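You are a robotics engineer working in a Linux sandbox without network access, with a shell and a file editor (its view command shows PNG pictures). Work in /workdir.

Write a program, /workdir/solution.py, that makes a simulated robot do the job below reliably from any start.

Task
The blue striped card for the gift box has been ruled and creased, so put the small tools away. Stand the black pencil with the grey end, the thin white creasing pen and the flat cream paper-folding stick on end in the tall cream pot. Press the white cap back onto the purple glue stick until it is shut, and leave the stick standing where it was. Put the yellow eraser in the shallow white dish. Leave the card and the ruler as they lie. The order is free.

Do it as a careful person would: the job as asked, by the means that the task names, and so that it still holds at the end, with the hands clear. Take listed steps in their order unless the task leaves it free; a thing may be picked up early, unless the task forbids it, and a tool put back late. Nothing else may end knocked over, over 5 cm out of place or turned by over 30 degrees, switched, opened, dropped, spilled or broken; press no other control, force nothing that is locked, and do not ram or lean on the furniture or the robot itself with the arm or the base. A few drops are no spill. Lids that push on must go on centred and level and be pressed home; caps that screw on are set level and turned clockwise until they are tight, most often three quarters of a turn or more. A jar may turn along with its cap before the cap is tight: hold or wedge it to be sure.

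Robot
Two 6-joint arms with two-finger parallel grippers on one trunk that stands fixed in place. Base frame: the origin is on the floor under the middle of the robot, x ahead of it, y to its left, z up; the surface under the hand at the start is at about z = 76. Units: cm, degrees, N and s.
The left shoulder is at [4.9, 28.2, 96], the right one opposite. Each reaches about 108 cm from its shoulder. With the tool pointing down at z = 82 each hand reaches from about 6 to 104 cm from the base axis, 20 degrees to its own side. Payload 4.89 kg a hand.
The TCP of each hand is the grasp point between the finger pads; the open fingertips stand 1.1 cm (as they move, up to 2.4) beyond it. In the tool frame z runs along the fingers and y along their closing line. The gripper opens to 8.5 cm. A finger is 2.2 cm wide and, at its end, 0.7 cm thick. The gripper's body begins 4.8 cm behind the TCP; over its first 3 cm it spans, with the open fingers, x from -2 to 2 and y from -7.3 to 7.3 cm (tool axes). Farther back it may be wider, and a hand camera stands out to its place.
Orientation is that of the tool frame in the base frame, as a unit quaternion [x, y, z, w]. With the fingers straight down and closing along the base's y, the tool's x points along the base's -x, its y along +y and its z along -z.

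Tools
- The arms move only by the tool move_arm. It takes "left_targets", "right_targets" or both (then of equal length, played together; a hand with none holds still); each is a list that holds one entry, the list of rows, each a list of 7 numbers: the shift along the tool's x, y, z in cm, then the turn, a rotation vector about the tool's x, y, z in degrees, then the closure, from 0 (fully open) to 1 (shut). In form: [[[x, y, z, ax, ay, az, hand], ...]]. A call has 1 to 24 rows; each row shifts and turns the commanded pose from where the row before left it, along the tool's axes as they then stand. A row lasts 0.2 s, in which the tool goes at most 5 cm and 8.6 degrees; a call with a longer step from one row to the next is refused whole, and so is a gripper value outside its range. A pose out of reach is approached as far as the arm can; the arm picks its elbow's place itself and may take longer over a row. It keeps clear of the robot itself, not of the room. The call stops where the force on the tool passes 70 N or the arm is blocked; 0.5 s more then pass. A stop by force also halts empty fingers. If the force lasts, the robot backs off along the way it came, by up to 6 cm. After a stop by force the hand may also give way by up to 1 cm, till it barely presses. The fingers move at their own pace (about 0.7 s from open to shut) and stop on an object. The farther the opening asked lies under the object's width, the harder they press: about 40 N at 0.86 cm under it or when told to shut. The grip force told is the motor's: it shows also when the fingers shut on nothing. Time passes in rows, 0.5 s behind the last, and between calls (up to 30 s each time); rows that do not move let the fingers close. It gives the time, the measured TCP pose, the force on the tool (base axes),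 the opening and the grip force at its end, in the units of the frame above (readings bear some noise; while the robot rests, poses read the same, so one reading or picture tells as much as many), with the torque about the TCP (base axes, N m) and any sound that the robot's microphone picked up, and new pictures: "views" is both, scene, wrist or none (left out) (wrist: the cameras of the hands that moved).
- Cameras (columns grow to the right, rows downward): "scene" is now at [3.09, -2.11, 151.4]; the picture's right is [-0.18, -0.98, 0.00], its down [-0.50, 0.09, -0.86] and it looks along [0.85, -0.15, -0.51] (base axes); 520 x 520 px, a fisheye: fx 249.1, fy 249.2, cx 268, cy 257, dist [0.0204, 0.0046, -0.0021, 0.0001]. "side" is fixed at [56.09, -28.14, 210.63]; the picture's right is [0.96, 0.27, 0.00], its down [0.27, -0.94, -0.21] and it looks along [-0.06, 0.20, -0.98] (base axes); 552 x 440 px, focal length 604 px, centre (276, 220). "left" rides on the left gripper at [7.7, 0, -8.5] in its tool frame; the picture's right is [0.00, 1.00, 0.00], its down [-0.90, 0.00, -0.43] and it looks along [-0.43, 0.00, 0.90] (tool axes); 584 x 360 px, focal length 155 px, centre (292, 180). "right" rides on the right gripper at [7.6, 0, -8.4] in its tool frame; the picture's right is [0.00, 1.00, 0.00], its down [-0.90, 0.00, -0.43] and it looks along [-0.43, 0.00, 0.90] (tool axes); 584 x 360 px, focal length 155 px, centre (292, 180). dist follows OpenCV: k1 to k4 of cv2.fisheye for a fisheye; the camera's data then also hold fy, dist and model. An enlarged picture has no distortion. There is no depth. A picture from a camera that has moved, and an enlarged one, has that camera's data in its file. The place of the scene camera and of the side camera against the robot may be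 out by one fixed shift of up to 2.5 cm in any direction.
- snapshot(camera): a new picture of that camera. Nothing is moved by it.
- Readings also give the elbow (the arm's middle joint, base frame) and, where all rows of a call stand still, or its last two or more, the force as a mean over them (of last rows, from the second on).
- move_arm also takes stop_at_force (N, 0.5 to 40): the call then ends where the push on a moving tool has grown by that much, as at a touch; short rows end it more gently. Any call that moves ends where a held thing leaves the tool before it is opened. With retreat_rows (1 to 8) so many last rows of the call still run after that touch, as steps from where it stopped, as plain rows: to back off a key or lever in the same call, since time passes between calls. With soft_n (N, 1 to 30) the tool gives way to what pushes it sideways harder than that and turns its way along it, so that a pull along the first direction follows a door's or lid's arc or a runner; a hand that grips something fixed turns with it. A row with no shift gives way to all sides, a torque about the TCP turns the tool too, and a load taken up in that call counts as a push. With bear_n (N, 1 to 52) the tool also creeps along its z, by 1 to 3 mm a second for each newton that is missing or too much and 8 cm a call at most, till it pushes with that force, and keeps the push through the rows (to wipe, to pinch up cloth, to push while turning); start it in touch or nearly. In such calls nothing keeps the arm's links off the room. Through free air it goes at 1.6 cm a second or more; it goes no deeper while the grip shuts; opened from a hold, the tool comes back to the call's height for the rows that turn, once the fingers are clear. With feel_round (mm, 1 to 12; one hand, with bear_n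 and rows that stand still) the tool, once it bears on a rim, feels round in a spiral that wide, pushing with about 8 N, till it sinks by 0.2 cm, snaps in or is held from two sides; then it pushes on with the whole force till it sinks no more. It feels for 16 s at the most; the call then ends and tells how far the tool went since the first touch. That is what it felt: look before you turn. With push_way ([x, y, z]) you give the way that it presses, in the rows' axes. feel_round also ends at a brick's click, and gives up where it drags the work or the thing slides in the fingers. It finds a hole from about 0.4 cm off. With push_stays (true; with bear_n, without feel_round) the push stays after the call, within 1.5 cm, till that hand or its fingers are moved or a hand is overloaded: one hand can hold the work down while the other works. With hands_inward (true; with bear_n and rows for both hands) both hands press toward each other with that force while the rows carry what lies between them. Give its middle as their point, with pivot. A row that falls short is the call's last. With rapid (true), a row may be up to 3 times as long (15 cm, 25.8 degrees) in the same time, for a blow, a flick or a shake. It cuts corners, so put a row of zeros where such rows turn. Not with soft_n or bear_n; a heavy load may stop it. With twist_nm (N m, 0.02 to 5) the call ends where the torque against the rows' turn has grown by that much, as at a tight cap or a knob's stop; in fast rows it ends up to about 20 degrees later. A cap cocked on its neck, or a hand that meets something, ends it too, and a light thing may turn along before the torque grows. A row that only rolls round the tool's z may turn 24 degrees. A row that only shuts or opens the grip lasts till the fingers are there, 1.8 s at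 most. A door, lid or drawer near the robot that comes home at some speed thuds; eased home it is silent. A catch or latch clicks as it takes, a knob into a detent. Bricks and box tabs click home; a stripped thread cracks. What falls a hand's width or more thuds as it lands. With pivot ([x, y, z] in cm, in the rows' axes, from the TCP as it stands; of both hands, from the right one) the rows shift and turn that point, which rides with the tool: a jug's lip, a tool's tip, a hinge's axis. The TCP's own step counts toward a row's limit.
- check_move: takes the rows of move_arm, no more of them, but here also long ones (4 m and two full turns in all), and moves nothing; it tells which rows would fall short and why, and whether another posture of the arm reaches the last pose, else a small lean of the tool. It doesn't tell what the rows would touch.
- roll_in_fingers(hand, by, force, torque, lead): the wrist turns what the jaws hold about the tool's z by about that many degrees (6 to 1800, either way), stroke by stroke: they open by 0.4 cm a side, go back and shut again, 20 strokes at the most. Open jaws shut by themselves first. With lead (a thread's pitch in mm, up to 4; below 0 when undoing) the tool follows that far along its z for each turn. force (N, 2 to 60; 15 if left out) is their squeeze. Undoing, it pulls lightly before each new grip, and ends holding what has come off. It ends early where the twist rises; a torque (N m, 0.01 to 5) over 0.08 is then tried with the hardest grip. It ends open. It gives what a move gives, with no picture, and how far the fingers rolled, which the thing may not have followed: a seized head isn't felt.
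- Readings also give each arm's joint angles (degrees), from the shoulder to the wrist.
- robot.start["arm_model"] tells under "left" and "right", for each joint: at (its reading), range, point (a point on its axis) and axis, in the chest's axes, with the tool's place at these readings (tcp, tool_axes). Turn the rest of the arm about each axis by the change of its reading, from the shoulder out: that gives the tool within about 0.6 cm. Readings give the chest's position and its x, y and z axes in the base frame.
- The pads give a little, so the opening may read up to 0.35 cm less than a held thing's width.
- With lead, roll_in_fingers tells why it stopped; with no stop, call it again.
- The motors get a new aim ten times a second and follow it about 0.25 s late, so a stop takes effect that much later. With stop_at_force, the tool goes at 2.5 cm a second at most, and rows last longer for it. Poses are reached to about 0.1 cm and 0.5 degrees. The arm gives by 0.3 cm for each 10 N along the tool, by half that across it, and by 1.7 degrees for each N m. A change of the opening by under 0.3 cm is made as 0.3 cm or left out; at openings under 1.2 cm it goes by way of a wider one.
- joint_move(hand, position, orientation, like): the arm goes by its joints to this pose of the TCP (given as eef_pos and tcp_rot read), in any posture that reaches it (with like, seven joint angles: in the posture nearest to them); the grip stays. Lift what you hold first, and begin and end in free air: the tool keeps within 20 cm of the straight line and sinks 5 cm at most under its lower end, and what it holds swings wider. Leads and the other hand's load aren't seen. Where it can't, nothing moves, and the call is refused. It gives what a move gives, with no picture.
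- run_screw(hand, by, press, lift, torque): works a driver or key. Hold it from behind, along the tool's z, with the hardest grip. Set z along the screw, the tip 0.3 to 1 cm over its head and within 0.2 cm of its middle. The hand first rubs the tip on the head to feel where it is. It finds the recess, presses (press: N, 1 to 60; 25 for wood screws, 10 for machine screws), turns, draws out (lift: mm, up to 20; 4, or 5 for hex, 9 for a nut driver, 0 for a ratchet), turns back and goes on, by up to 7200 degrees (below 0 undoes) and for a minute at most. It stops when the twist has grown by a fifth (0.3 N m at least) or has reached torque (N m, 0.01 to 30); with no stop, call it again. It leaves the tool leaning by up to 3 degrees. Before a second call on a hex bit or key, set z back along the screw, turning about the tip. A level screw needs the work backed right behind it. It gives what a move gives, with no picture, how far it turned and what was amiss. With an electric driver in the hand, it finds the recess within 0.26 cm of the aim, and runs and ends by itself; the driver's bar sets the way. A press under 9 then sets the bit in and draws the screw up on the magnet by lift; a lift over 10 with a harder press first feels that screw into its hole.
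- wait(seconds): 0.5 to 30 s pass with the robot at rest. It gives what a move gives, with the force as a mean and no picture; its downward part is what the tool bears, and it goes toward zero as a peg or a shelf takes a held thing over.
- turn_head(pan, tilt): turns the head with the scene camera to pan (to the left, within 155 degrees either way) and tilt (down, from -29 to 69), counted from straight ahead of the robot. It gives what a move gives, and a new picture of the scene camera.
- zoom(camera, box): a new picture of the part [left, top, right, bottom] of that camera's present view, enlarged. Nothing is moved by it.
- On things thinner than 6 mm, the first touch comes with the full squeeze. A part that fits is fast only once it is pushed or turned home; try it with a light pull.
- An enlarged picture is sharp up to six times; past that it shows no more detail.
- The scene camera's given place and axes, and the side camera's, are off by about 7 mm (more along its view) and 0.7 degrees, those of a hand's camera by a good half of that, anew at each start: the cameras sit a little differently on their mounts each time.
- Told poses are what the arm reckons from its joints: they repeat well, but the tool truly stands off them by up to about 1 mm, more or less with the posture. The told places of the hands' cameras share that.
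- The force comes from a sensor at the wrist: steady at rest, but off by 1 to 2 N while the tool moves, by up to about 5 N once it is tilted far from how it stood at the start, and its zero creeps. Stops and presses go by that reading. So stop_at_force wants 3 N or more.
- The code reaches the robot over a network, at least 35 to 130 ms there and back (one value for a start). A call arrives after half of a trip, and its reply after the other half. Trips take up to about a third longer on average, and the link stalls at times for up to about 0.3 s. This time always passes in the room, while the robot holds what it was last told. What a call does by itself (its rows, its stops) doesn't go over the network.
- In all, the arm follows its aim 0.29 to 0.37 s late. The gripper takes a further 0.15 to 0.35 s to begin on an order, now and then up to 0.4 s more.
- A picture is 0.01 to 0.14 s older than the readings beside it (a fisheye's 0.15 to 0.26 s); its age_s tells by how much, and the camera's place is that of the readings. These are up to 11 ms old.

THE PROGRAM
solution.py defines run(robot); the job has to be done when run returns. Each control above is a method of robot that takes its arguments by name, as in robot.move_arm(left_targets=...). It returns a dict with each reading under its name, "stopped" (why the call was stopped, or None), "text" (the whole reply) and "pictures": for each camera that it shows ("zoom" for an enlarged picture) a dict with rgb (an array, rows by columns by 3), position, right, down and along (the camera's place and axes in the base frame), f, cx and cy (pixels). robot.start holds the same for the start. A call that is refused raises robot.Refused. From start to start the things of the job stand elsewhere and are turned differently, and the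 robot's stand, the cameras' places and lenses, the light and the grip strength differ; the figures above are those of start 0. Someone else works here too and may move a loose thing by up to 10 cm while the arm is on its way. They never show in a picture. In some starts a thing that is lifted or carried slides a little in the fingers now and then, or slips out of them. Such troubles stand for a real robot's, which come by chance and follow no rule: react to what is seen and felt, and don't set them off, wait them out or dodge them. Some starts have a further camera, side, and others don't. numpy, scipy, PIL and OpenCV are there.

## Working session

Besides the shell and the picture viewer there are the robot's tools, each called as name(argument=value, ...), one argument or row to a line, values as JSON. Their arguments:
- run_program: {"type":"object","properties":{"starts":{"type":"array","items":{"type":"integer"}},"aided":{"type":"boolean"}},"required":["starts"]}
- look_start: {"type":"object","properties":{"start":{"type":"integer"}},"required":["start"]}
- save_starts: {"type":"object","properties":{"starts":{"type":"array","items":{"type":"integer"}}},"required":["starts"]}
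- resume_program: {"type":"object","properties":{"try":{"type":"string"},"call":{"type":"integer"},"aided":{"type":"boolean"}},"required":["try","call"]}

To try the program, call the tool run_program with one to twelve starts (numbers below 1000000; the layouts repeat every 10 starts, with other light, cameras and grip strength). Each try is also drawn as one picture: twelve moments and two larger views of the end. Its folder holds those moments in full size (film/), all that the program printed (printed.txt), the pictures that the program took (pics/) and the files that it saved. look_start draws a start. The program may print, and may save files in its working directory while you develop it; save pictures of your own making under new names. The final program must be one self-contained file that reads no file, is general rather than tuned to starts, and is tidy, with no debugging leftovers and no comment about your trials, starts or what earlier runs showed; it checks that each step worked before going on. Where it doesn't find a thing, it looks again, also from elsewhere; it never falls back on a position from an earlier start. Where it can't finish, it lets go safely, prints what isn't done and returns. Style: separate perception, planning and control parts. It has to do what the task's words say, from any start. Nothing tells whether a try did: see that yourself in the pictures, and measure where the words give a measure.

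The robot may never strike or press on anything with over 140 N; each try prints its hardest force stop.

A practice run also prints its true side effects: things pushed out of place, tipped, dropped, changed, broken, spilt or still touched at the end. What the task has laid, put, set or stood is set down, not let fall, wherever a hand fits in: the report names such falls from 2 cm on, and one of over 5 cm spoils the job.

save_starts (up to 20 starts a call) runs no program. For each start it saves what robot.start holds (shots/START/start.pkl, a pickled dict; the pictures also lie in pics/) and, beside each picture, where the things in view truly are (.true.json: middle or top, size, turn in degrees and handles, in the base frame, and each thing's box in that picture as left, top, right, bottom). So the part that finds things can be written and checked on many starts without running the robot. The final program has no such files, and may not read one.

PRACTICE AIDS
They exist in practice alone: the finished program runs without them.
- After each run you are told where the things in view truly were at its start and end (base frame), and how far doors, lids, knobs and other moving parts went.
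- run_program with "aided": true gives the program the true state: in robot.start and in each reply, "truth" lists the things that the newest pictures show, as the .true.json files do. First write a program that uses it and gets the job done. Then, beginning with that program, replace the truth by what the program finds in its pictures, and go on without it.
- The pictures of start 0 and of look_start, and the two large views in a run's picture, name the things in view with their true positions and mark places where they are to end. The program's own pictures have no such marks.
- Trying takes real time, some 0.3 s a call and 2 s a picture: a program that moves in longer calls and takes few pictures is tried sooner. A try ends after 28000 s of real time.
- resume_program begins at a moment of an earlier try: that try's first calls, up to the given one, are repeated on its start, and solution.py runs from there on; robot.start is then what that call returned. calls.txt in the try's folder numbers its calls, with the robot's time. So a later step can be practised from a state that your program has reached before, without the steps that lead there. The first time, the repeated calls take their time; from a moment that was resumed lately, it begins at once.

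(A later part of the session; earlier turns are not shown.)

View /workdir/dev/m_side.png

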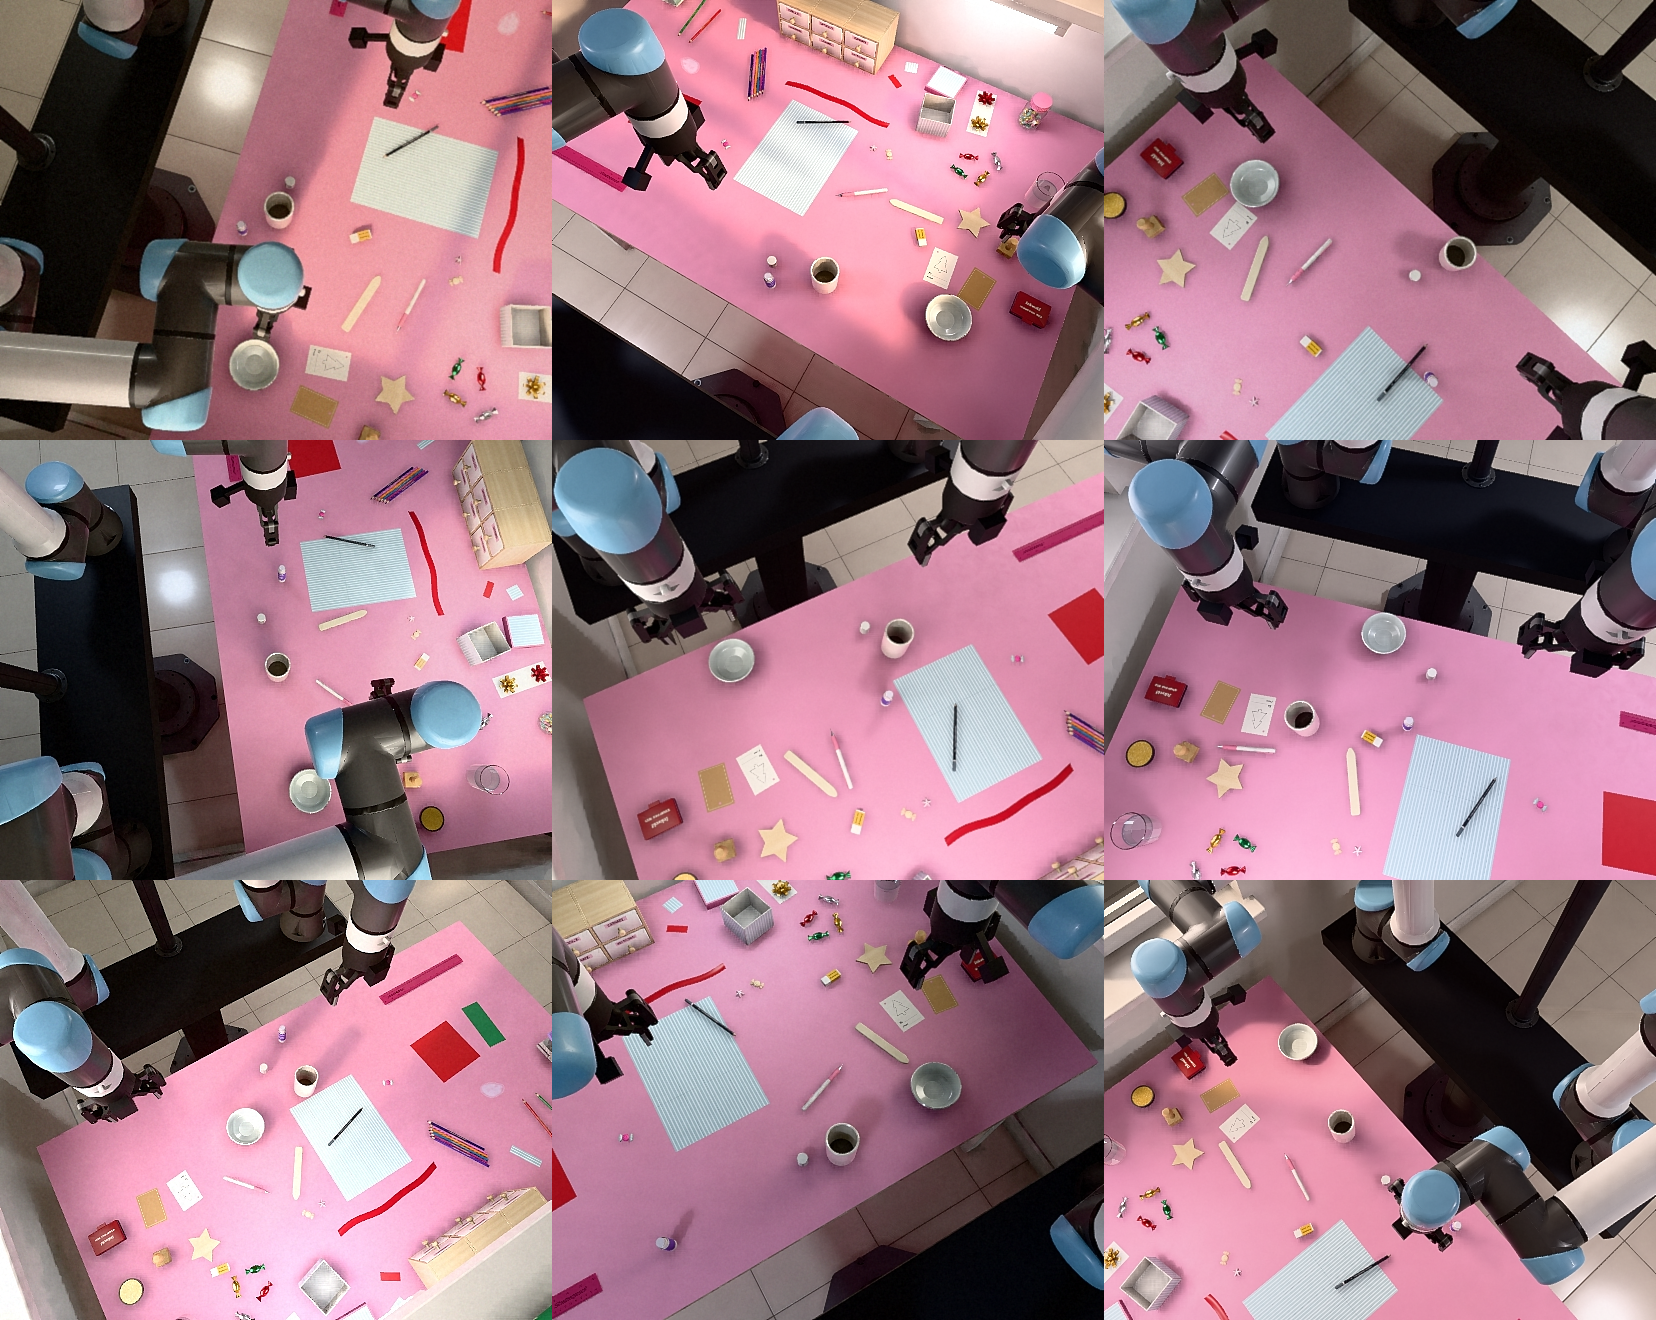

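View /workdir/dev/m_scene.png

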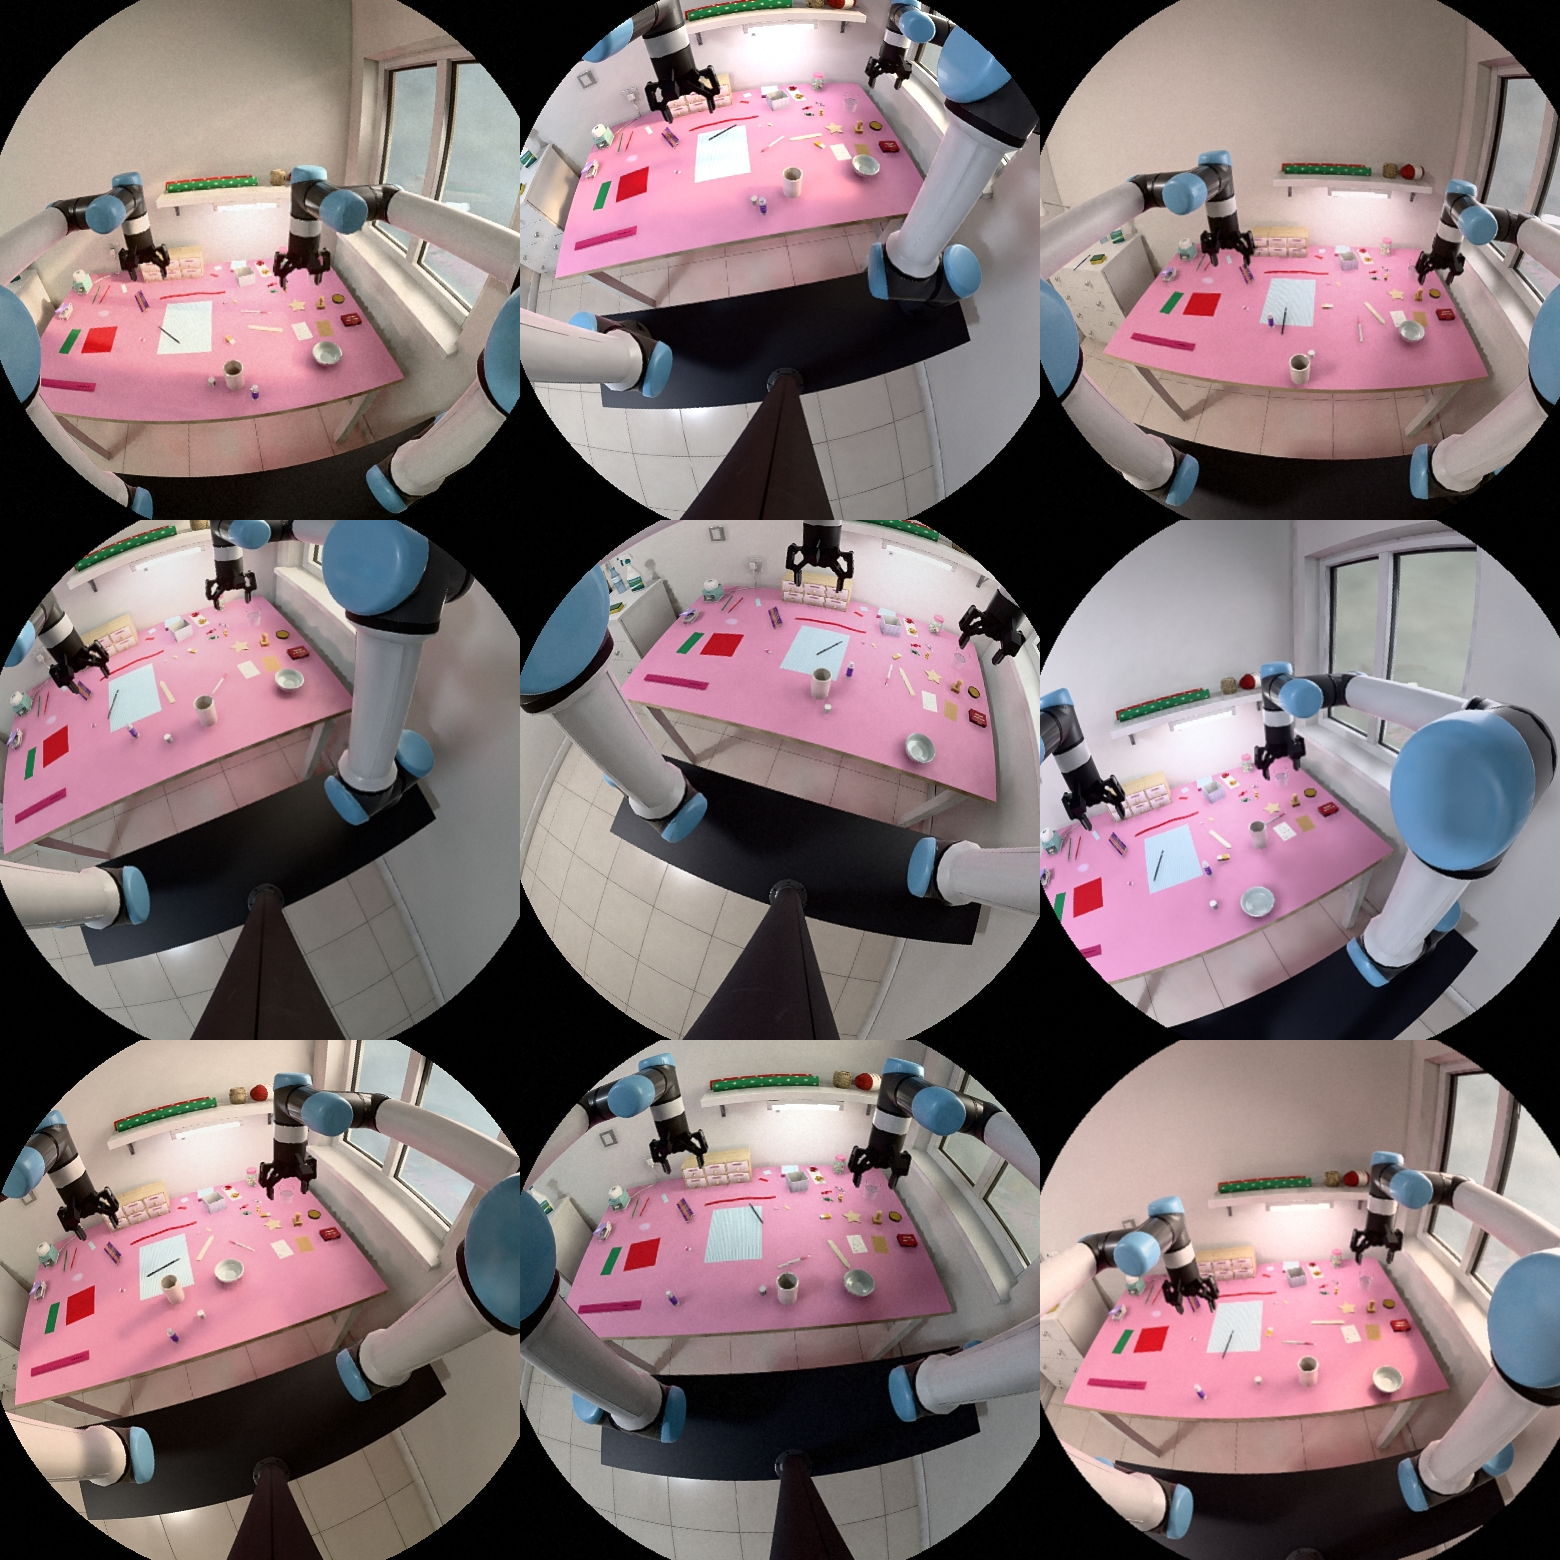

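```bash
cd /workdir; cat > dev/lib0.py <<'E'
import pickle, time
import numpy as np, cv2
from scipy.spatial.transform import Rotation as Rot, Slerp

def project(p, P):
    P=np.atleast_2d(np.asarray(P,float))-p['position']
    x,y,z=P@p['right'],P@p['down'],P@p['along']
    if p.get('model')=='fisheye':
        r=np.hypot(x,y); th=np.arctan2(r,z); k=p['dist']
        d=th*(1+k[0]*th**2+k[1]*th**4+k[2]*th**6+k[3]*th**8)/np.maximum(r,1e-9)
        return np.c_[p['cx']+p['f']*x*d,p['cy']+p['fy']*y*d]
    return np.c_[p['cx']+p['f']*x/z,p['cy']+p['f']*y/z]

class Arm:
    def __init__(s,robot,side):
        s.robot=robot; s.side=side
        s.p=np.array(robot.start[side+'_eef_pos']); s.R=Rot.from_quat(robot.start[side+'_tcp_rot']); s.c=0.0
    def sync(s,r):
        s.p=np.array(r[s.side+'_eef_pos']); s.R=Rot.from_quat(r[s.side+'_tcp_rot'])
    def rows(s,p,R=None,step=4.5,ang=8.0,c=None):
        R=s.R if R is None else R
        p=np.asarray(p,float)
        if c is not None: s.c=c
        rv=(s.R.inv()*R).as_rotvec(degrees=True)
        n=max(1,int(np.ceil(max(np.linalg.norm(p-s.p)/step,np.linalg.norm(rv)/ang))))
        out=[]; d=(p-s.p)/n; Rc=s.R
        for i in range(n):
            out.append([*map(float,Rc.inv().apply(d)),*map(float,rv/n),s.c]); Rc=Rc*Rot.from_rotvec(rv/n,degrees=True)
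        s.p=p; s.R=R
        return out
    def go(s,p,R=None,step=4.5,ang=8.0,c=None,hold=0,**kw):
        rows=s.rows(p,R,step,ang,c)+[[0,0,0,0,0,0,s.c]]*hold
        for i in range(0,len(rows),24):
            r=s.robot.move_arm(**{s.side+'_targets':[rows[i:i+24]]},**kw)
            if r['stopped']:
                print('STOP',r['stopped']); s.sync(r); break
        return r
DOWN=Rot.from_quat([0,1,0,0])
def down(yaw=0,pitch=0):
    return Rot.from_euler('z',yaw,degrees=True)*DOWN*Rot.from_euler('y',pitch,degrees=True)
E
cat dev/lib0.py > solution.py; cat >> solution.py <<'E'
def run(robot):
    T={t['name']:t for t in robot.start['truth']}
    print([m for m in dir(robot) if not m.startswith('_')])
    r=robot.turn_head(pan=0,tilt=50); print(r['text'], r.keys())
    sc=r['pictures']['scene']
    for n in ['graphite pencil','brush pot','creasing pen','paper burnisher','glue stick','eraser','bead dish']:
        u,v=project(sc,T[n]['centre'])[0]
        t=time.time()
        r=robot.zoom(camera='scene',box=[int(u-30),int(v-30),int(u+30),int(v+30)])
        print(n,time.time()-t,r['text'],{k:(v if k!='rgb' else v.shape) for k,v in r['pictures']['zoom'].items()})
    r=robot.zoom(camera='scene',box=[168,157,368,357]);print({k:(v if k!='rgb' else v.shape) for k,v in r['pictures']['zoom'].items()})
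    r=robot.zoom(camera='scene',box=[168,207,368,307]);print({k:(v if k!='rgb' else v.shape) for k,v in r['pictures']['zoom'].items()})
    A=Arm(robot,'right')
    for n in ['creasing pen','paper burnisher','eraser','glue stick cap','brush pot','glue stick','bead dish']:
        c=np.array(T[n]['centre'])
        r=A.go([c[0]+2,c[1],92],down(),views='wrist')
        print(r['text'])
        u,v=project(r['pictures']['right'],c)[0]
        h=60 if n in('creasing pen','paper burnisher','brush pot','bead dish') else 30
        r=robot.zoom(camera='right',box=[int(u-h),int(v-h),int(u+h),int(v+h)])
        print(n,r['text'],{k:(v if k!='rgb' else v.shape) for k,v in r['pictures']['zoom'].items()})
    print(r['truth'])
E
```

```text
(no output)
```

run_program(
  starts=[0],
  aided=true,
)

```text
start 0: the program ran to its end; ended at 15 s after 24 calls; force stops 0; side effects: none; picture: runs/002_start0/film.png
truly, at the start (base frame, cm): graphite pencil middle [72.1, 27.5, 76.4], turned -134.0 degrees; brush pot middle [47.7, 2.2, 80.5], turned -115.0 degrees; creasing pen middle [81.0, -9.4, 76.5], turned -104.0 degrees; paper burnisher middle [70.7, -11.5, 76.3], turned 72.0 degrees; glue stick middle [40.9, -3.5, 79.7], turned 127.0 degrees; eraser middle [66.6, 2.6, 76.5], turned -148.0 degrees; bead dish middle [51.9, -30.7, 77.9], turned 5.0 degrees; striped card middle [77.5, 20.4, 76.0], its own corners [[62.5, 31.4, 76.0], [62.3, 10.0, 76.0], [92.0, 9.6, 76.0], [92.2, 31.1, 76.0]], 100% lying open; gift tag middle [67.0, -26.0, 76.0], its own corners [[62.3, -23.4, 76.0], [62.8, -29.4, 76.0], [71.7, -28.6, 76.0], [71.2, -22.6, 76.0]], 100% lying open; bonbon charm middle [70.4, 39.0, 76.3], turned -117.0 degrees; glue stick cap middle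 [48.0, 10.0, 77.2], turned -90.0 degrees; gift tag middle [66.5, -35.5, 76.0], its own corners [[62.4, -32.0, 76.0], [61.7, -37.9, 76.0], [70.6, -39.0, 76.0], [71.3, -33.1, 76.0]], 100% lying open
truly, at the end (base frame, cm): graphite pencil middle [72.1, 27.5, 76.4], turned -134.0 degrees; brush pot middle [47.7, 2.2, 80.5], turned -115.0 degrees; creasing pen middle [81.0, -9.4, 76.5], turned -104.0 degrees; paper burnisher middle [70.7, -11.5, 76.3], turned 72.0 degrees; glue stick middle [40.9, -3.5, 79.7], turned 127.0 degrees; eraser middle [66.6, 2.6, 76.5], turned -148.0 degrees; bead dish middle [51.9, -30.7, 77.9], turned 5.0 degrees; gift tag middle [66.5, -35.5, 76.0], its own corners [[62.4, -32.0, 76.0], [61.7, -37.9, 76.0], [70.6, -39.0, 76.0], [71.3, -33.1, 76.0]], 100% lying open; gift tag middle [67.0, -26.0, 76.0], its own corners [[62.3, -23.4, 76.0], [62.8, -29.4, 76.0], [71.7, -28.6, 76.0], [71.2, -22.6, 76.0]], 100% lying open; ink pad lid middle [67.4, -48.0, 77.7], turned to -0.0 degrees (shut 0.0, open 150.0); ink pad middle [67.5, -48.0, 76.7], turned -90.0 degrees; star stamp middle [79.0, -38.0, 79.0], turned -98.0 degrees; wooden star middle [82.4, -28.0, 76.2], turned -90.0 degrees; gold paint pan middle [82.0, -48.0, 76.5], turned -90.0 degrees; striped card middle [77.5, 20.4, 76.0], its own corners [[62.5, 31.4, 76.0], [62.3, 10.0, 76.0], [92.0, 9.6, 76.0], [92.2, 31.1, 76.0]], 100% lying open; bonbon charm middle [70.4, 39.0, 76.3], turned -117.0 degrees
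truly, parts that move: ink pad lid turns from 0 (shut) to 150 (open) degrees: -0 at the start, -0 to -0 on the way, -0 at the end
h pot', 'centre': [47.7, 2.2, 80.5], 'size': [6.4, 6.2, 9.0], 'yaw': -115.0, 'tilt': 0, 'foot_top_z': [76.0, 85.0]}, {'name': 'creasing pen', 'centre': [81.0, -9.4, 76.5], 'size': [13.6, 1.2, 1.0], 'yaw': -104.0, 'tilt': 0, 'foot_top_z': [76.0, 77.0]}, {'name': 'paper burnisher', 'centre': [70.7, -11.5, 76.3], 'size': [14.3, 2.0, 0.6], 'yaw': 72.0, 'tilt': 0, 'foot_top_z': [76.0, 76.6]}, {'name': 'glue stick', 'centre': [40.9, -3.5, 79.7], 'size': [2.1, 2.1, 7.4], 'yaw': 127.0, 'tilt': 0, 'foot_top_z': [76.0, 83.4]}, {'name': 'eraser', 'centre': [66.6, 2.6, 76.5], 'size': [4.6, 1.9, 1.1], 'yaw': -148.0, 'tilt': 0, 'foot_top_z': [76.0, 77.1]}, {'name': 'bead dish', 'centre': [51.9, -30.7, 77.9], 'size': [10.4, 10.1, 3.7], 'yaw': 5.0, 'tilt': 0, 'foot_top_z': [76.0, 79.7]}, {'name': 'gift tag', 'centre': [66.5, -35.5, 76.0], 'corners': [[71.3, -33.1, 76.0], [62.4, -32.0, 76.0], [61.7, -37.9, 76.0], [70.6, -39.0, 76.0]], 'top_z': 76.0, 'own_corners': [[62.4, -32.0, 76.0], [61.7, -37.9, 76.0], [70.6, -39.0, 76.0], [71.3, -33.1, 76.0]], 'lies_open': 1.0}, {'name': 'gift tag', 'centre': [67.0, -26.0, 76.0], 'corners': [[71.7, -28.6, 76.0], [71.2, -22.6, 76.0], [62.3, -23.4, 76.0], [62.8, -29.4, 76.0]], 'top_z': 76.0, 'own_corners': [[62.3, -23.4, 76.0], [62.8, -29.4, 76.0], [71.7, -28.6, 76.0], [71.2, -22.6, 76.0]], 'lies_open': 1.0}, {'name': 'ink pad lid', 'centre': [67.4, -48.0, 77.7], 'handles': [[64.2, -48.0, 77.8]], 'moves': 'turns', 'axis': [0.0, 1.0, 0.0], 'pivot': [70.3, -48.0, 77.1], 'now': -0.0, 'shut_open': [0.0, 150.0]}, {'name': 'ink pad', 'centre': [67.5, -48.0, 76.7], 'size': [7.8, 5.6, 1.4], 'yaw': -90.0, 'tilt': 0, 'foot_top_z': [76.0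, 77.4]}, {'name': 'star stamp', 'centre': [79.0, -38.0, 79.0], 'size': [3.6, 3.6, 6.1], 'yaw': -98.0, 'tilt': 0, 'foot_top_z': [76.0, 82.1]}, {'name': 'wooden star', 'centre': [82.4, -28.0, 76.2], 'size': [8.6, 8.1, 0.5], 'yaw': -90.0, 'tilt': 0, 'foot_top_z': [76.0, 76.5]}, {'name': 'gold paint pan', 'centre': [82.0, -48.0, 76.5], 'size': [5.8, 5.8, 1.1], 'yaw': -90.0, 'tilt': 0, 'foot_top_z': [76.0, 77.1]}, {'name': 'striped card', 'centre': [77.5, 20.4, 76.0], 'corners': [[92.0, 9.6, 76.0], [92.2, 31.1, 76.0], [62.5, 31.4, 76.0], [62.3, 10.0, 76.0]], 'top_z': 76.0, 'own_corners': [[62.5, 31.4, 76.0], [62.3, 10.0, 76.0], [92.0, 9.6, 76.0], [92.2, 31.1, 76.0]], 'lies_open': 1.0}, {'name': 'bonbon charm', 'centre': [70.4, 39.0, 76.3], 'size': [3.0, 1.6, 0.6], 'yaw': -117.0, 'tilt': 0, 'foot_top_z': [76.0, 76.6]}]
```

```bash
cd /workdir; ls -R runs/002_start0 | head -80; cut -c1-900 runs/002_start0/printed.txt | head -90; cat runs/002_start0/calls.txt | cut -c1-200
```

```text
runs/002_start0:
calls.txt
film
film.png
pics
printed.txt
solution.py

runs/002_start0/film:
00_0s.png
01_0s.png
02_1s.png
03_1s.png
04_1s.png
05_6s.png
06_6s.png
07_12s.png
08_12s.png
09_12s.png
10_15s.png
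11_15s.png

runs/002_start0/pics:
000_left.json
000_left.png
000_right.json
000_right.png
000_scene.json
000_scene.png
000_side.json
000_side.png
001_scene.json
001_scene.png
002_zoom.json
002_zoom.png
003_zoom.json
003_zoom.png
004_zoom.json
004_zoom.png
005_zoom.json
005_zoom.png
006_zoom.json
006_zoom.png
007_zoom.json
007_zoom.png
008_zoom.json
008_zoom.png
009_zoom.json
009_zoom.png
010_zoom.json
010_zoom.png
011_right.json
011_right.png
012_zoom.json
012_zoom.png
013_right.json
013_right.png
015_zoom.json
015_zoom.png
016_right.json
016_right.png
017_zoom.json
017_zoom.png
018_right.json
018_right.png
019_zoom.json
019_zoom.png
020_right.json
020_right.png
021_zoom.json
021_zoom.png
022_right.json
022_right.png
024_zoom.json
024_zoom.png
025_right.json
025_right.png
026_zoom.json
026_zoom.png
['Refused', 'start']
clock: 1.3
left_eef_pos: [62.71, 23.96, 111.43]
left_tcp_rot: [0.001, 1.0, 0.001, 0.0]
left_wrist_force: [0.2, 0.0, 0.0]
left_torque: [0.0, 0.02, 0.0]
left_finger_gap: 8.51
left_grip_force: 0.1
left_joint angles: [4.7, 12.0, 0.0, 80.8, 92.8, 90.1, 4.6]
left_elbow: [14.79, 40.6, 137.6]
right_eef_pos: [52.96, -18.4, 111.49]
right_tcp_rot: [0.0, 1.0, 0.0, 0.001]
right_wrist_force: [0.1, 0.2, 0.0]
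right_torque: [-0.02, 0.02, 0.0]
right_finger_gap: 8.51
right_grip_force: 0.0
right_joint angles: [11.9, 2.2, 0.0, 91.8, 94.2, 90.0, 11.9]
right_elbow: [7.5, -41.0, 138.5]
chest position: [0.01, -0.01, 95.99]
chest axes: [[1.0, 0.0, 0.0], [0.0, 1.0, 0.0], [0.0, 0.0, 1.0]]
head pan, tilt: [-0.1, 50.0] dict_keys(['stopped', 'text', 'clock', 'left_eef_pos', 'left_tcp_rot', 'left_wrist_force', 'left_torque', 'left_finger_gap', 'left_grip_force', 'left_joint angles', 'left_elbow', 'right_eef_pos', 'right_tcp_rot', 'right_wrist_force', 'right_torque', 'right_finger_gap', 'right_grip_force', 'right_joint angles', 'right_elbow', 'chest position', 'chest axes', 'head pan, tilt', 'truth', 'pictures'])
graphite pencil 0.9516949653625488 7.79 times; it has an f, cx and cy of its own {'position': array([ 1.2400e+00, -1.0000e-02,  1.4767e+02]), 'right': array([-0.0015, -1.    ,  0.    ]), 'down': array([-0.7662,  0.0012, -0.6426]), 'along': array([ 0.6426, -0.001 , -0.7662]), 'f': 1939.8, 'cx': 815.5, 'cy': 434.6, 'age_s': 0.17, 'rgb': (520, 520, 3)}
brush pot 0.672520637512207 7.79 times; it has an f, cx and cy of its own {'position': array([ 1.2400e+00, -1.0000e-02,  1.4767e+02]), 'right': array([-0.0015, -1.    ,  0.    ]), 'down': array([-0.7662,  0.0012, -0.6426]), 'along': array([ 0.6426, -0.001 , -0.7662]), 'f': 1939.8, 'cx': 315.8, 'cy': 76.6, 'age_s': 0.17, 'rgb': (520, 520, 3)}
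creasing pen 0.6628167629241943 7.79 times; it has an f, cx and cy of its own {'position': array([ 1.2400e+00, -1.0000e-02,  1.4767e+02]), 'right': array([-0.0015, -1.    ,  0.    ]), 'down': array([-0.7662,  0.0012, -0.6426]), 'along': array([ 0.6426, -0.001 , -0.7662]), 'f': 1939.8, 'cx': 89.4, 'cy': 549.5, 'age_s': 0.19, 'rgb': (520, 520, 3)}
paper burnisher 0.5910236835479736 7.79 times; it has an f, cx and cy of its own {'position': array([ 1.2400e+00, -1.0000e-02,  1.4767e+02]), 'right': array([-0.0015, -1.    ,  0.    ]), 'down': array([-0.7662,  0.0012, -0.6426]), 'along': array([ 0.6426, -0.001 , -0.7662]), 'f': 1939.8, 'cx': 35.0, 'cy': 412.8, 'age_s': 0.177, 'rgb': (520, 520, 3)}
glue stick 0.6097259521484375 7.79 times; it has an f, cx and cy of its own {'position': array([ 1.2400e+00, -1.0000e-02,  1.4767e+02]), 'right': array([-0.0015, -1.    ,  0.    ]), 'down': array([-0.7662,  0.0012, -0.6426]), 'along': array([ 0.6426, -0.001 , -0.7662]), 'f': 1939.8, 'cx': 178.6, 'cy': -77.0, 'age_s': 0.177, 'rgb': (520, 520, 3)}
eraser 0.6087014675140381 7.79 times; it has an f, cx and cy of its own {'position': array([ 1.2400e+00, -1.0000e-02,  1.4767e+02]), 'right': array([-0.0015, -1.    ,  0.    ]), 'down': array([-0.7662,  0.0012, -0.6426]), 'along': array([ 0.6426, -0.001 , -0.7662]), 'f': 1939.8, 'cx': 315.8, 'cy': 354.9, 'age_s': 0.187, 'rgb': (520, 520, 3)}
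bead dish 0.6614208221435547 7.54 times; it has an f, cx and cy of its own {'position': array([ 1.2400e+00, -1.0000e-02,  1.4767e+02]), 'right': array([-0.0015, -1.    ,  0.    ]), 'down': array([-0.7662,  0.0012, -0.6426]), 'along': array([ 0.6426, -0.001 , -0.7662]), 'f': 1879.0, 'cx': -421.4, 'cy': 128.4, 'age_s': 0.187, 'rgb': (520, 520, 3)}
{'position': array([ 1.2400e+00, -1.0000e-02,  1.4767e+02]), 'right': array([-0.0015, -1.    ,  0.    ]), 'down': array([-0.7662,  0.0012, -0.6426]), 'along': array([ 0.6426, -0.001 , -0.7662]), 'f': 582.0, 'cx': 259.8, 'cy': 259.8, 'age_s': 0.167, 'rgb': (520, 520, 3)}
{'position': array([ 1.2400e+00, -1.0000e-02,  1.4767e+02]), 'right': array([-0.0015, -1.    ,  0.    ]), 'down': array([-0.7662,  0.0012, -0.6426]), 'along': array([ 0.6426, -0.001 , -0.7662]), 'f': 606.9, 'cx': 259.8, 'cy': 259.8, 'age_s': 0.177, 'rgb': (520, 520, 3)}
clock: 5.0
left_eef_pos: [62.7, 23.95, 111.44]
left_tcp_rot: [0.002, 1.0, 0.001, 0.0]
left_wrist_force: [0.2, -0.3, 0.4]
left_torque: [0.05, 0.01, 0.01]
left_finger_gap: 8.51
left_grip_force: 0.1
left_joint angles: [4.7, 12.0, 0.0, 80.8, 92.8, 90.1, 4.6]
left_elbow: [14.79, 40.6, 137.6]
right_eef_pos: [83.0, -9.41, 91.99]
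right_tcp_rot: [0.0, 1.0, 0.0, -0.001]
right_wrist_force: [0.1, -0.1, 0.1]
right_torque: [0.02, -0.01, 0.0]
right_finger_gap: 8.51
right_grip_force: 0.1
right_joint angles: [13.7, 52.6, 0.0, 45.6, 98.2, 90.0, 13.8]
right_elbow: [38.6, -33.3, 121.79]
right joints allow a turn about the tool's z of: [160.0, -180.0]
chest position: [0.01, -0.01, 95.99]
chest axes: [[1.0, 0.0001, 0.0001], [-0.0001, 1.0, 0.0], [-0.0001, 0.0, 1.0]]
head pan, tilt: [-0.1, 50.0]
creasing pen 3.00 times; it has an f, cx and cy of its own {'position': array([ 75.3 ,  -9.32, 100.36]), 'right': array([ 1.e-03,  1.e+00, -3.e-04]), 'down': array([ 9.035e-01, -8.000e-04,  4.285e-01]), 'along': array([ 4.285e-01, -7.000e-04, -9.035e-01]), 'f': 465.2, 'cx': 295.0, 'cy': 279.0, 'age_s': 0.028, 'rgb': (360, 584, 3)}
clock: 6.5
left_eef_pos: [62.71, 23.93, 111.43]
left_tcp_rot: [0.002, 1.0, 0.001, 0.0]
left_wrist_force: [0.0, 0.0, 0.3]
left_torque: [0.0, -0.01, 0.01]
left_finger_gap: 8.51
left_grip_force: 0.1
left_joint angles: [4.7, 12.0, 0.0, 80.8, 92.8, 90.1, 4.5]
left_elbow: [14.79, 40.6, 137.6]
right_eef_pos: [72.74, -11.49, 92.0]
right_tcp_rot: [0.001, 1.0, 0.001, 0.003]
right_wrist_force: [0.0, 0.3, -0.5]
right_torque: [-0.04, 0.01, 0.01]
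right_finger_gap: 8.51
right_grip_force: 0.1
right_joint angles: [14.0, 36.7, 0.0, 74.1, 111.1, 90.0, 14.1]
right_elbow: [30.5, -35.2, 130.11]
right joints allow a turn about the tool's z of: [160.0, -190.0]
chest position: [-0.0, -0.01, 95.99]
chest axes: [[1.0, -0.0001, 0.0], [0.0001, 1.0, 0.0], [0.0, 0.0, 1.0]]
head pan, tilt: [-0.1, 50.0]
paper burnisher 3.00 times; it has an f, cx and cy of its own {'position': array([ 65.01, -11.43, 100.42]), 'right': array([0.0014, 1.    , 0.0014]), 'down': array([ 0.9016, -0.0019,  0.4326]), 'along': array([ 4.326e-01,  7.000e-04, -9.016e-01]), 'f': 465.2, 'cx': 295.0, 'cy': 285.0, 'age_s': 0.035, 'rgb': (360, 584, 3)}
clock: 8.1
left_eef_pos: [62.69, 23.99, 111.45]
left_tcp_rot: [0.001, 1.0, 0.001, 0.0]
left_wrist_force: [0.0, -0.1, 0.2]
left_torque: [0.02, -0.01, 0.0]
left_finger_gap: 8.51
left_grip_force: 0.1
left_joint angles: [4.7, 12.0, 0.0, 80.8, 92.8, 90.1, 4.5]
left_elbow: [14.7, 40.59, 137.6]
right_eef_pos: [68.59, 2.61, 92.02]
right_tcp_rot: [0.001, 1.0, -0.001, 0.001]
right_wrist_force: [0.4, 0.3, -0.1]
right_torque: [-0.03, 0.05, 0.01]
right_finger_gap: 8.51
right_grip_force: 0.1
right_joint angles: [25.5, 41.6, 0.0, 65.6, 107.2, 90.1, 25.5]
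1 1.3 s turn_head
2 1.4 s zoom
3 1.5 s zoom
4 1.6 s zoom
5 1.8 s zoom
6 1.9 s zoom
7 2.0 s zoom
8 2.1 s zoom
9 2.4 s zoom
10 2.5 s zoom
11 5.0 s move_arm
12 5.1 s zoom
13 6.5 s move_arm
14 6.6 s zoom
15 8.1 s move_arm
16 8.2 s zoom
17 10.0 s move_arm
18 10.1 s zoom
19 11.2 s move_arm
20 11.3 s zoom
21 12.5 s move_arm
22 12.6 s zoom
23 14.8 s move_arm
24 14.8 s zoom
```

```bash
cd /workdir; cat > dev/mont.py <<'E'
#!/usr/bin/env python3
import sys, numpy as np, cv2, os
# usage: mont.py out cols scale files...
out,cols,sc=sys.argv[1],int(sys.argv[2]),float(sys.argv[3])
ims=[]
for f in sys.argv[4:]:
    im=cv2.imread(f)
    if im is None: continue
    if sc!=1: im=cv2.resize(im,None,fx=sc,fy=sc,interpolation=cv2.INTER_AREA if sc<1 else cv2.INTER_CUBIC)
    p=f.split('/'); lab=(p[1] if len(p)>2 else '')+' '+os.path.basename(f)[:-4]
    cv2.putText(im,lab,(3,12),0,0.42,(0,0,0),3);cv2.putText(im,lab,(3,12),0,0.42,(0,255,255),1)
    ims.append(im)
h=max(i.shape[0] for i in ims); w=max(i.shape[1] for i in ims)
rows=(len(ims)+cols-1)//cols
M=np.zeros((rows*h,cols*w,3),np.uint8)
for k,i in enumerate(ims): M[k//cols*h:k//cols*h+i.shape[0],k%cols*w:k%cols*w+i.shape[1]]=i
cv2.imwrite(out,M)
E
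chmod +x dev/mont.py; P=runs/002_start0/pics; dev/mont.py dev/a.png 3 1 $P/001_scene.png $P/00[2-9]_zoom.png;  dev/mont.py dev/b.png 3 1 $P/011_right.png $P/01[2-9]_zoom.png $P/02*_zoom.png $P/022_right.png
```

```text
(no output)
```

View /workdir/dev/a.png

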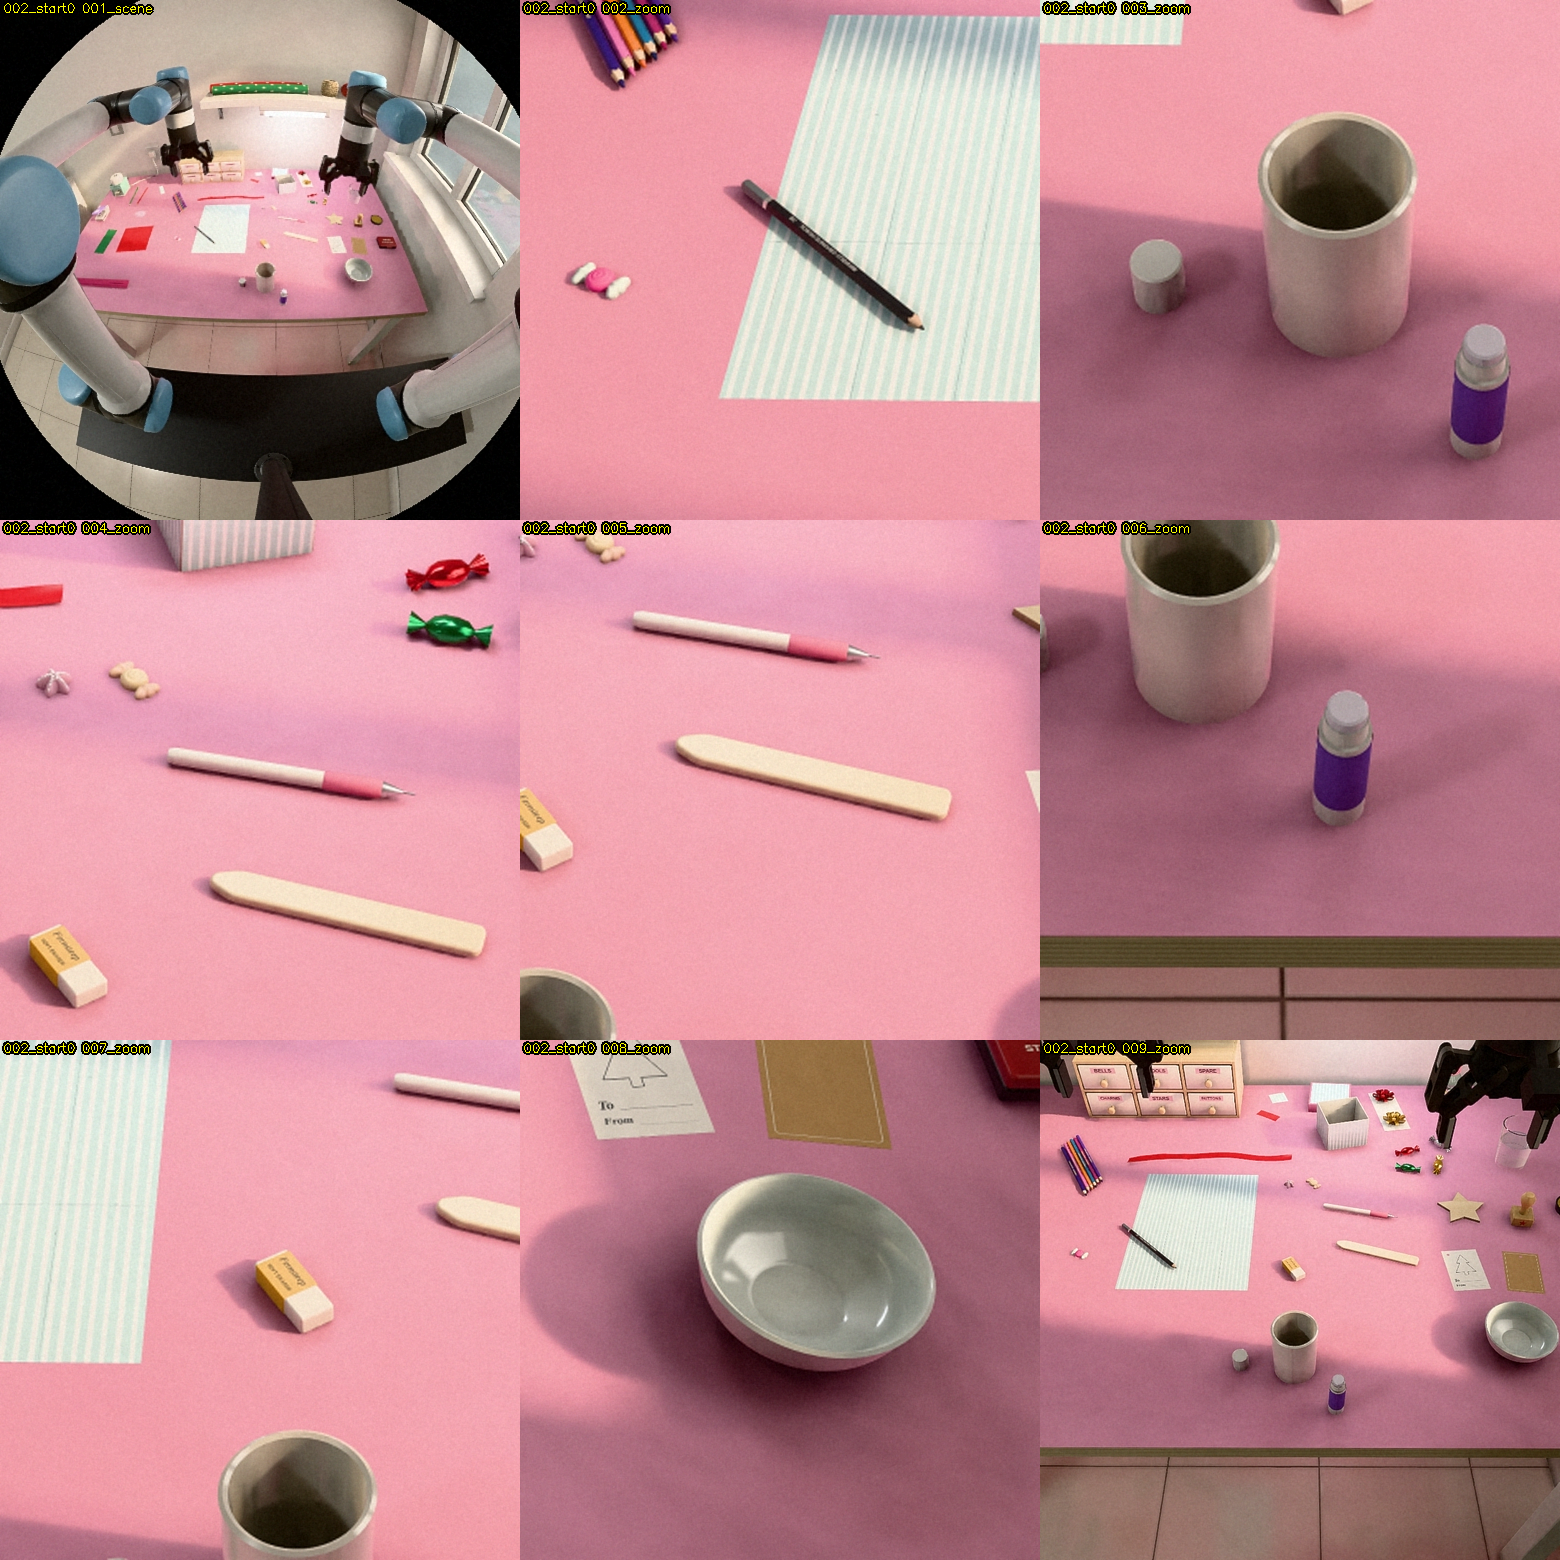

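View /workdir/dev/b.png

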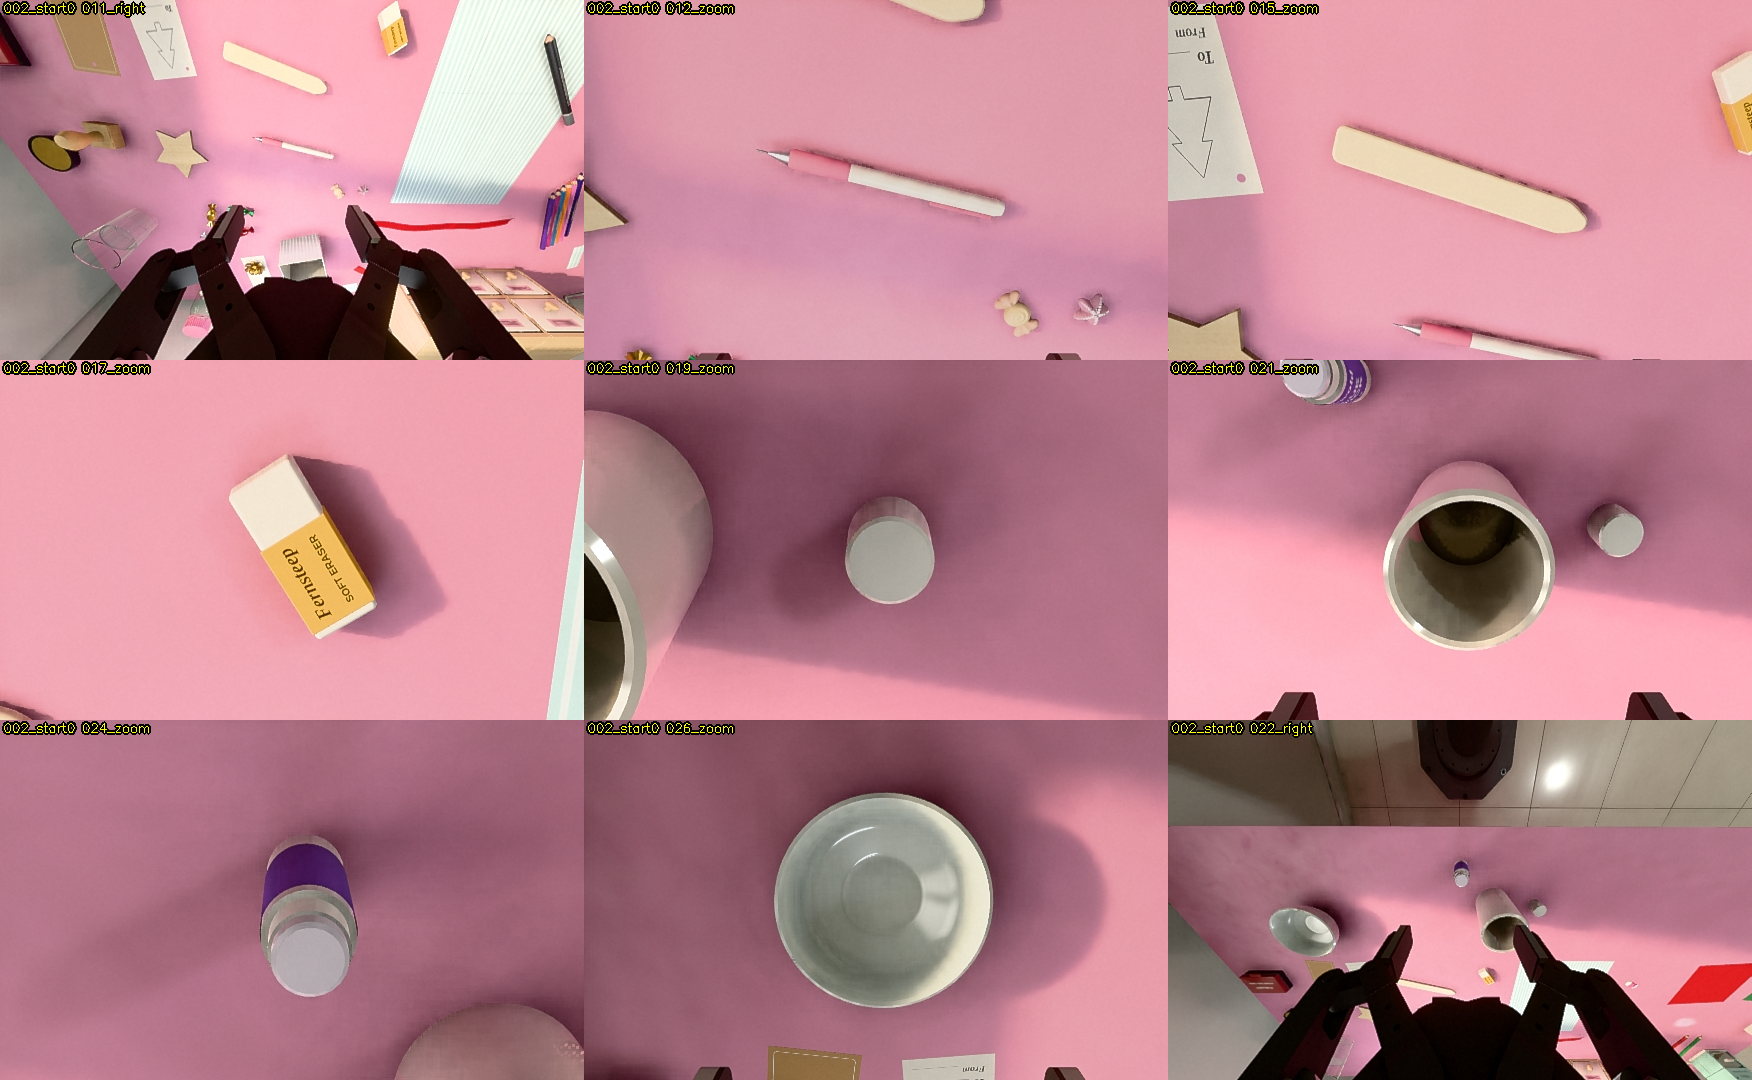

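```bash
cd /workdir; cat dev/lib0.py > solution.py; cat >> solution.py <<'E'
def run(robot):
    log=[]
    def keep(tag,r):
        log.append((tag,r)); return r
    keep('room',robot.turn_head(pan=-60,tilt=35)); keep('room',robot.turn_head(pan=60,tilt=35))
    sc=keep('room',robot.turn_head(pan=0,tilt=30))['pictures']['scene']
    A=Arm(robot,'right'); L=Arm(robot,'left')
    L.go([50,40,115],down())
    for yaw,c in((0,0.0),(0,0.7),(90,0.7),(-90,0.7)):
        r=A.go([60,-5,125],down(yaw/2),c=c); r=A.go([60,-5,125],down(yaw),c=c,hold=3)
        u,v=project(sc,[60,-5,137])[0]
        z=robot.zoom(camera='scene',box=[int(u-75),int(v-75),int(u+75),int(v+75)]); z['pose']=r
        keep('hand',z)
        print(r['right_joint angles'])
    A.go([55,-15,100],down())
    for c in (1.0,0.88,0.75,0.6,0.45,0.0):
        A.go([55,-15,79.5],down(),c=c,hold=5)
        r=A.go([55,-15,76.7],step=0.12,stop_at_force=3)
        print(c,r['right_finger_gap'],r['right_eef_pos'],r['right_wrist_force'],r['clock'])
        if c==1.0: print(r['text'])
        r=A.go(A.p,hold=2); print('  after zero rows',r['right_eef_pos'],r['right_wrist_force'])
        r=A.go(A.p+[0,0,-0.2],hold=3); print('  -0.2',r['right_eef_pos'],r['right_wrist_force'])
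        r=A.go([55,-15,80]); print('  up',r['right_eef_pos']); A.sync(r)
    A.go([55,-15,95])
    print(robot.check_move(right_targets=[[[0,0,0,0,0,170,0]]]))
    print(robot.check_move(right_targets=[[[-60,0,0,0,0,0,0]]]))
    print(robot.check_move(right_targets=[[[0,55,-20,0,0,0,0]]]))
    print(robot.check_move(right_targets=[[[0,5,0,0,0,0,0]]]))
    pickle.dump(log,open('log.pkl','wb'))
E
```

```text
(no output)
```

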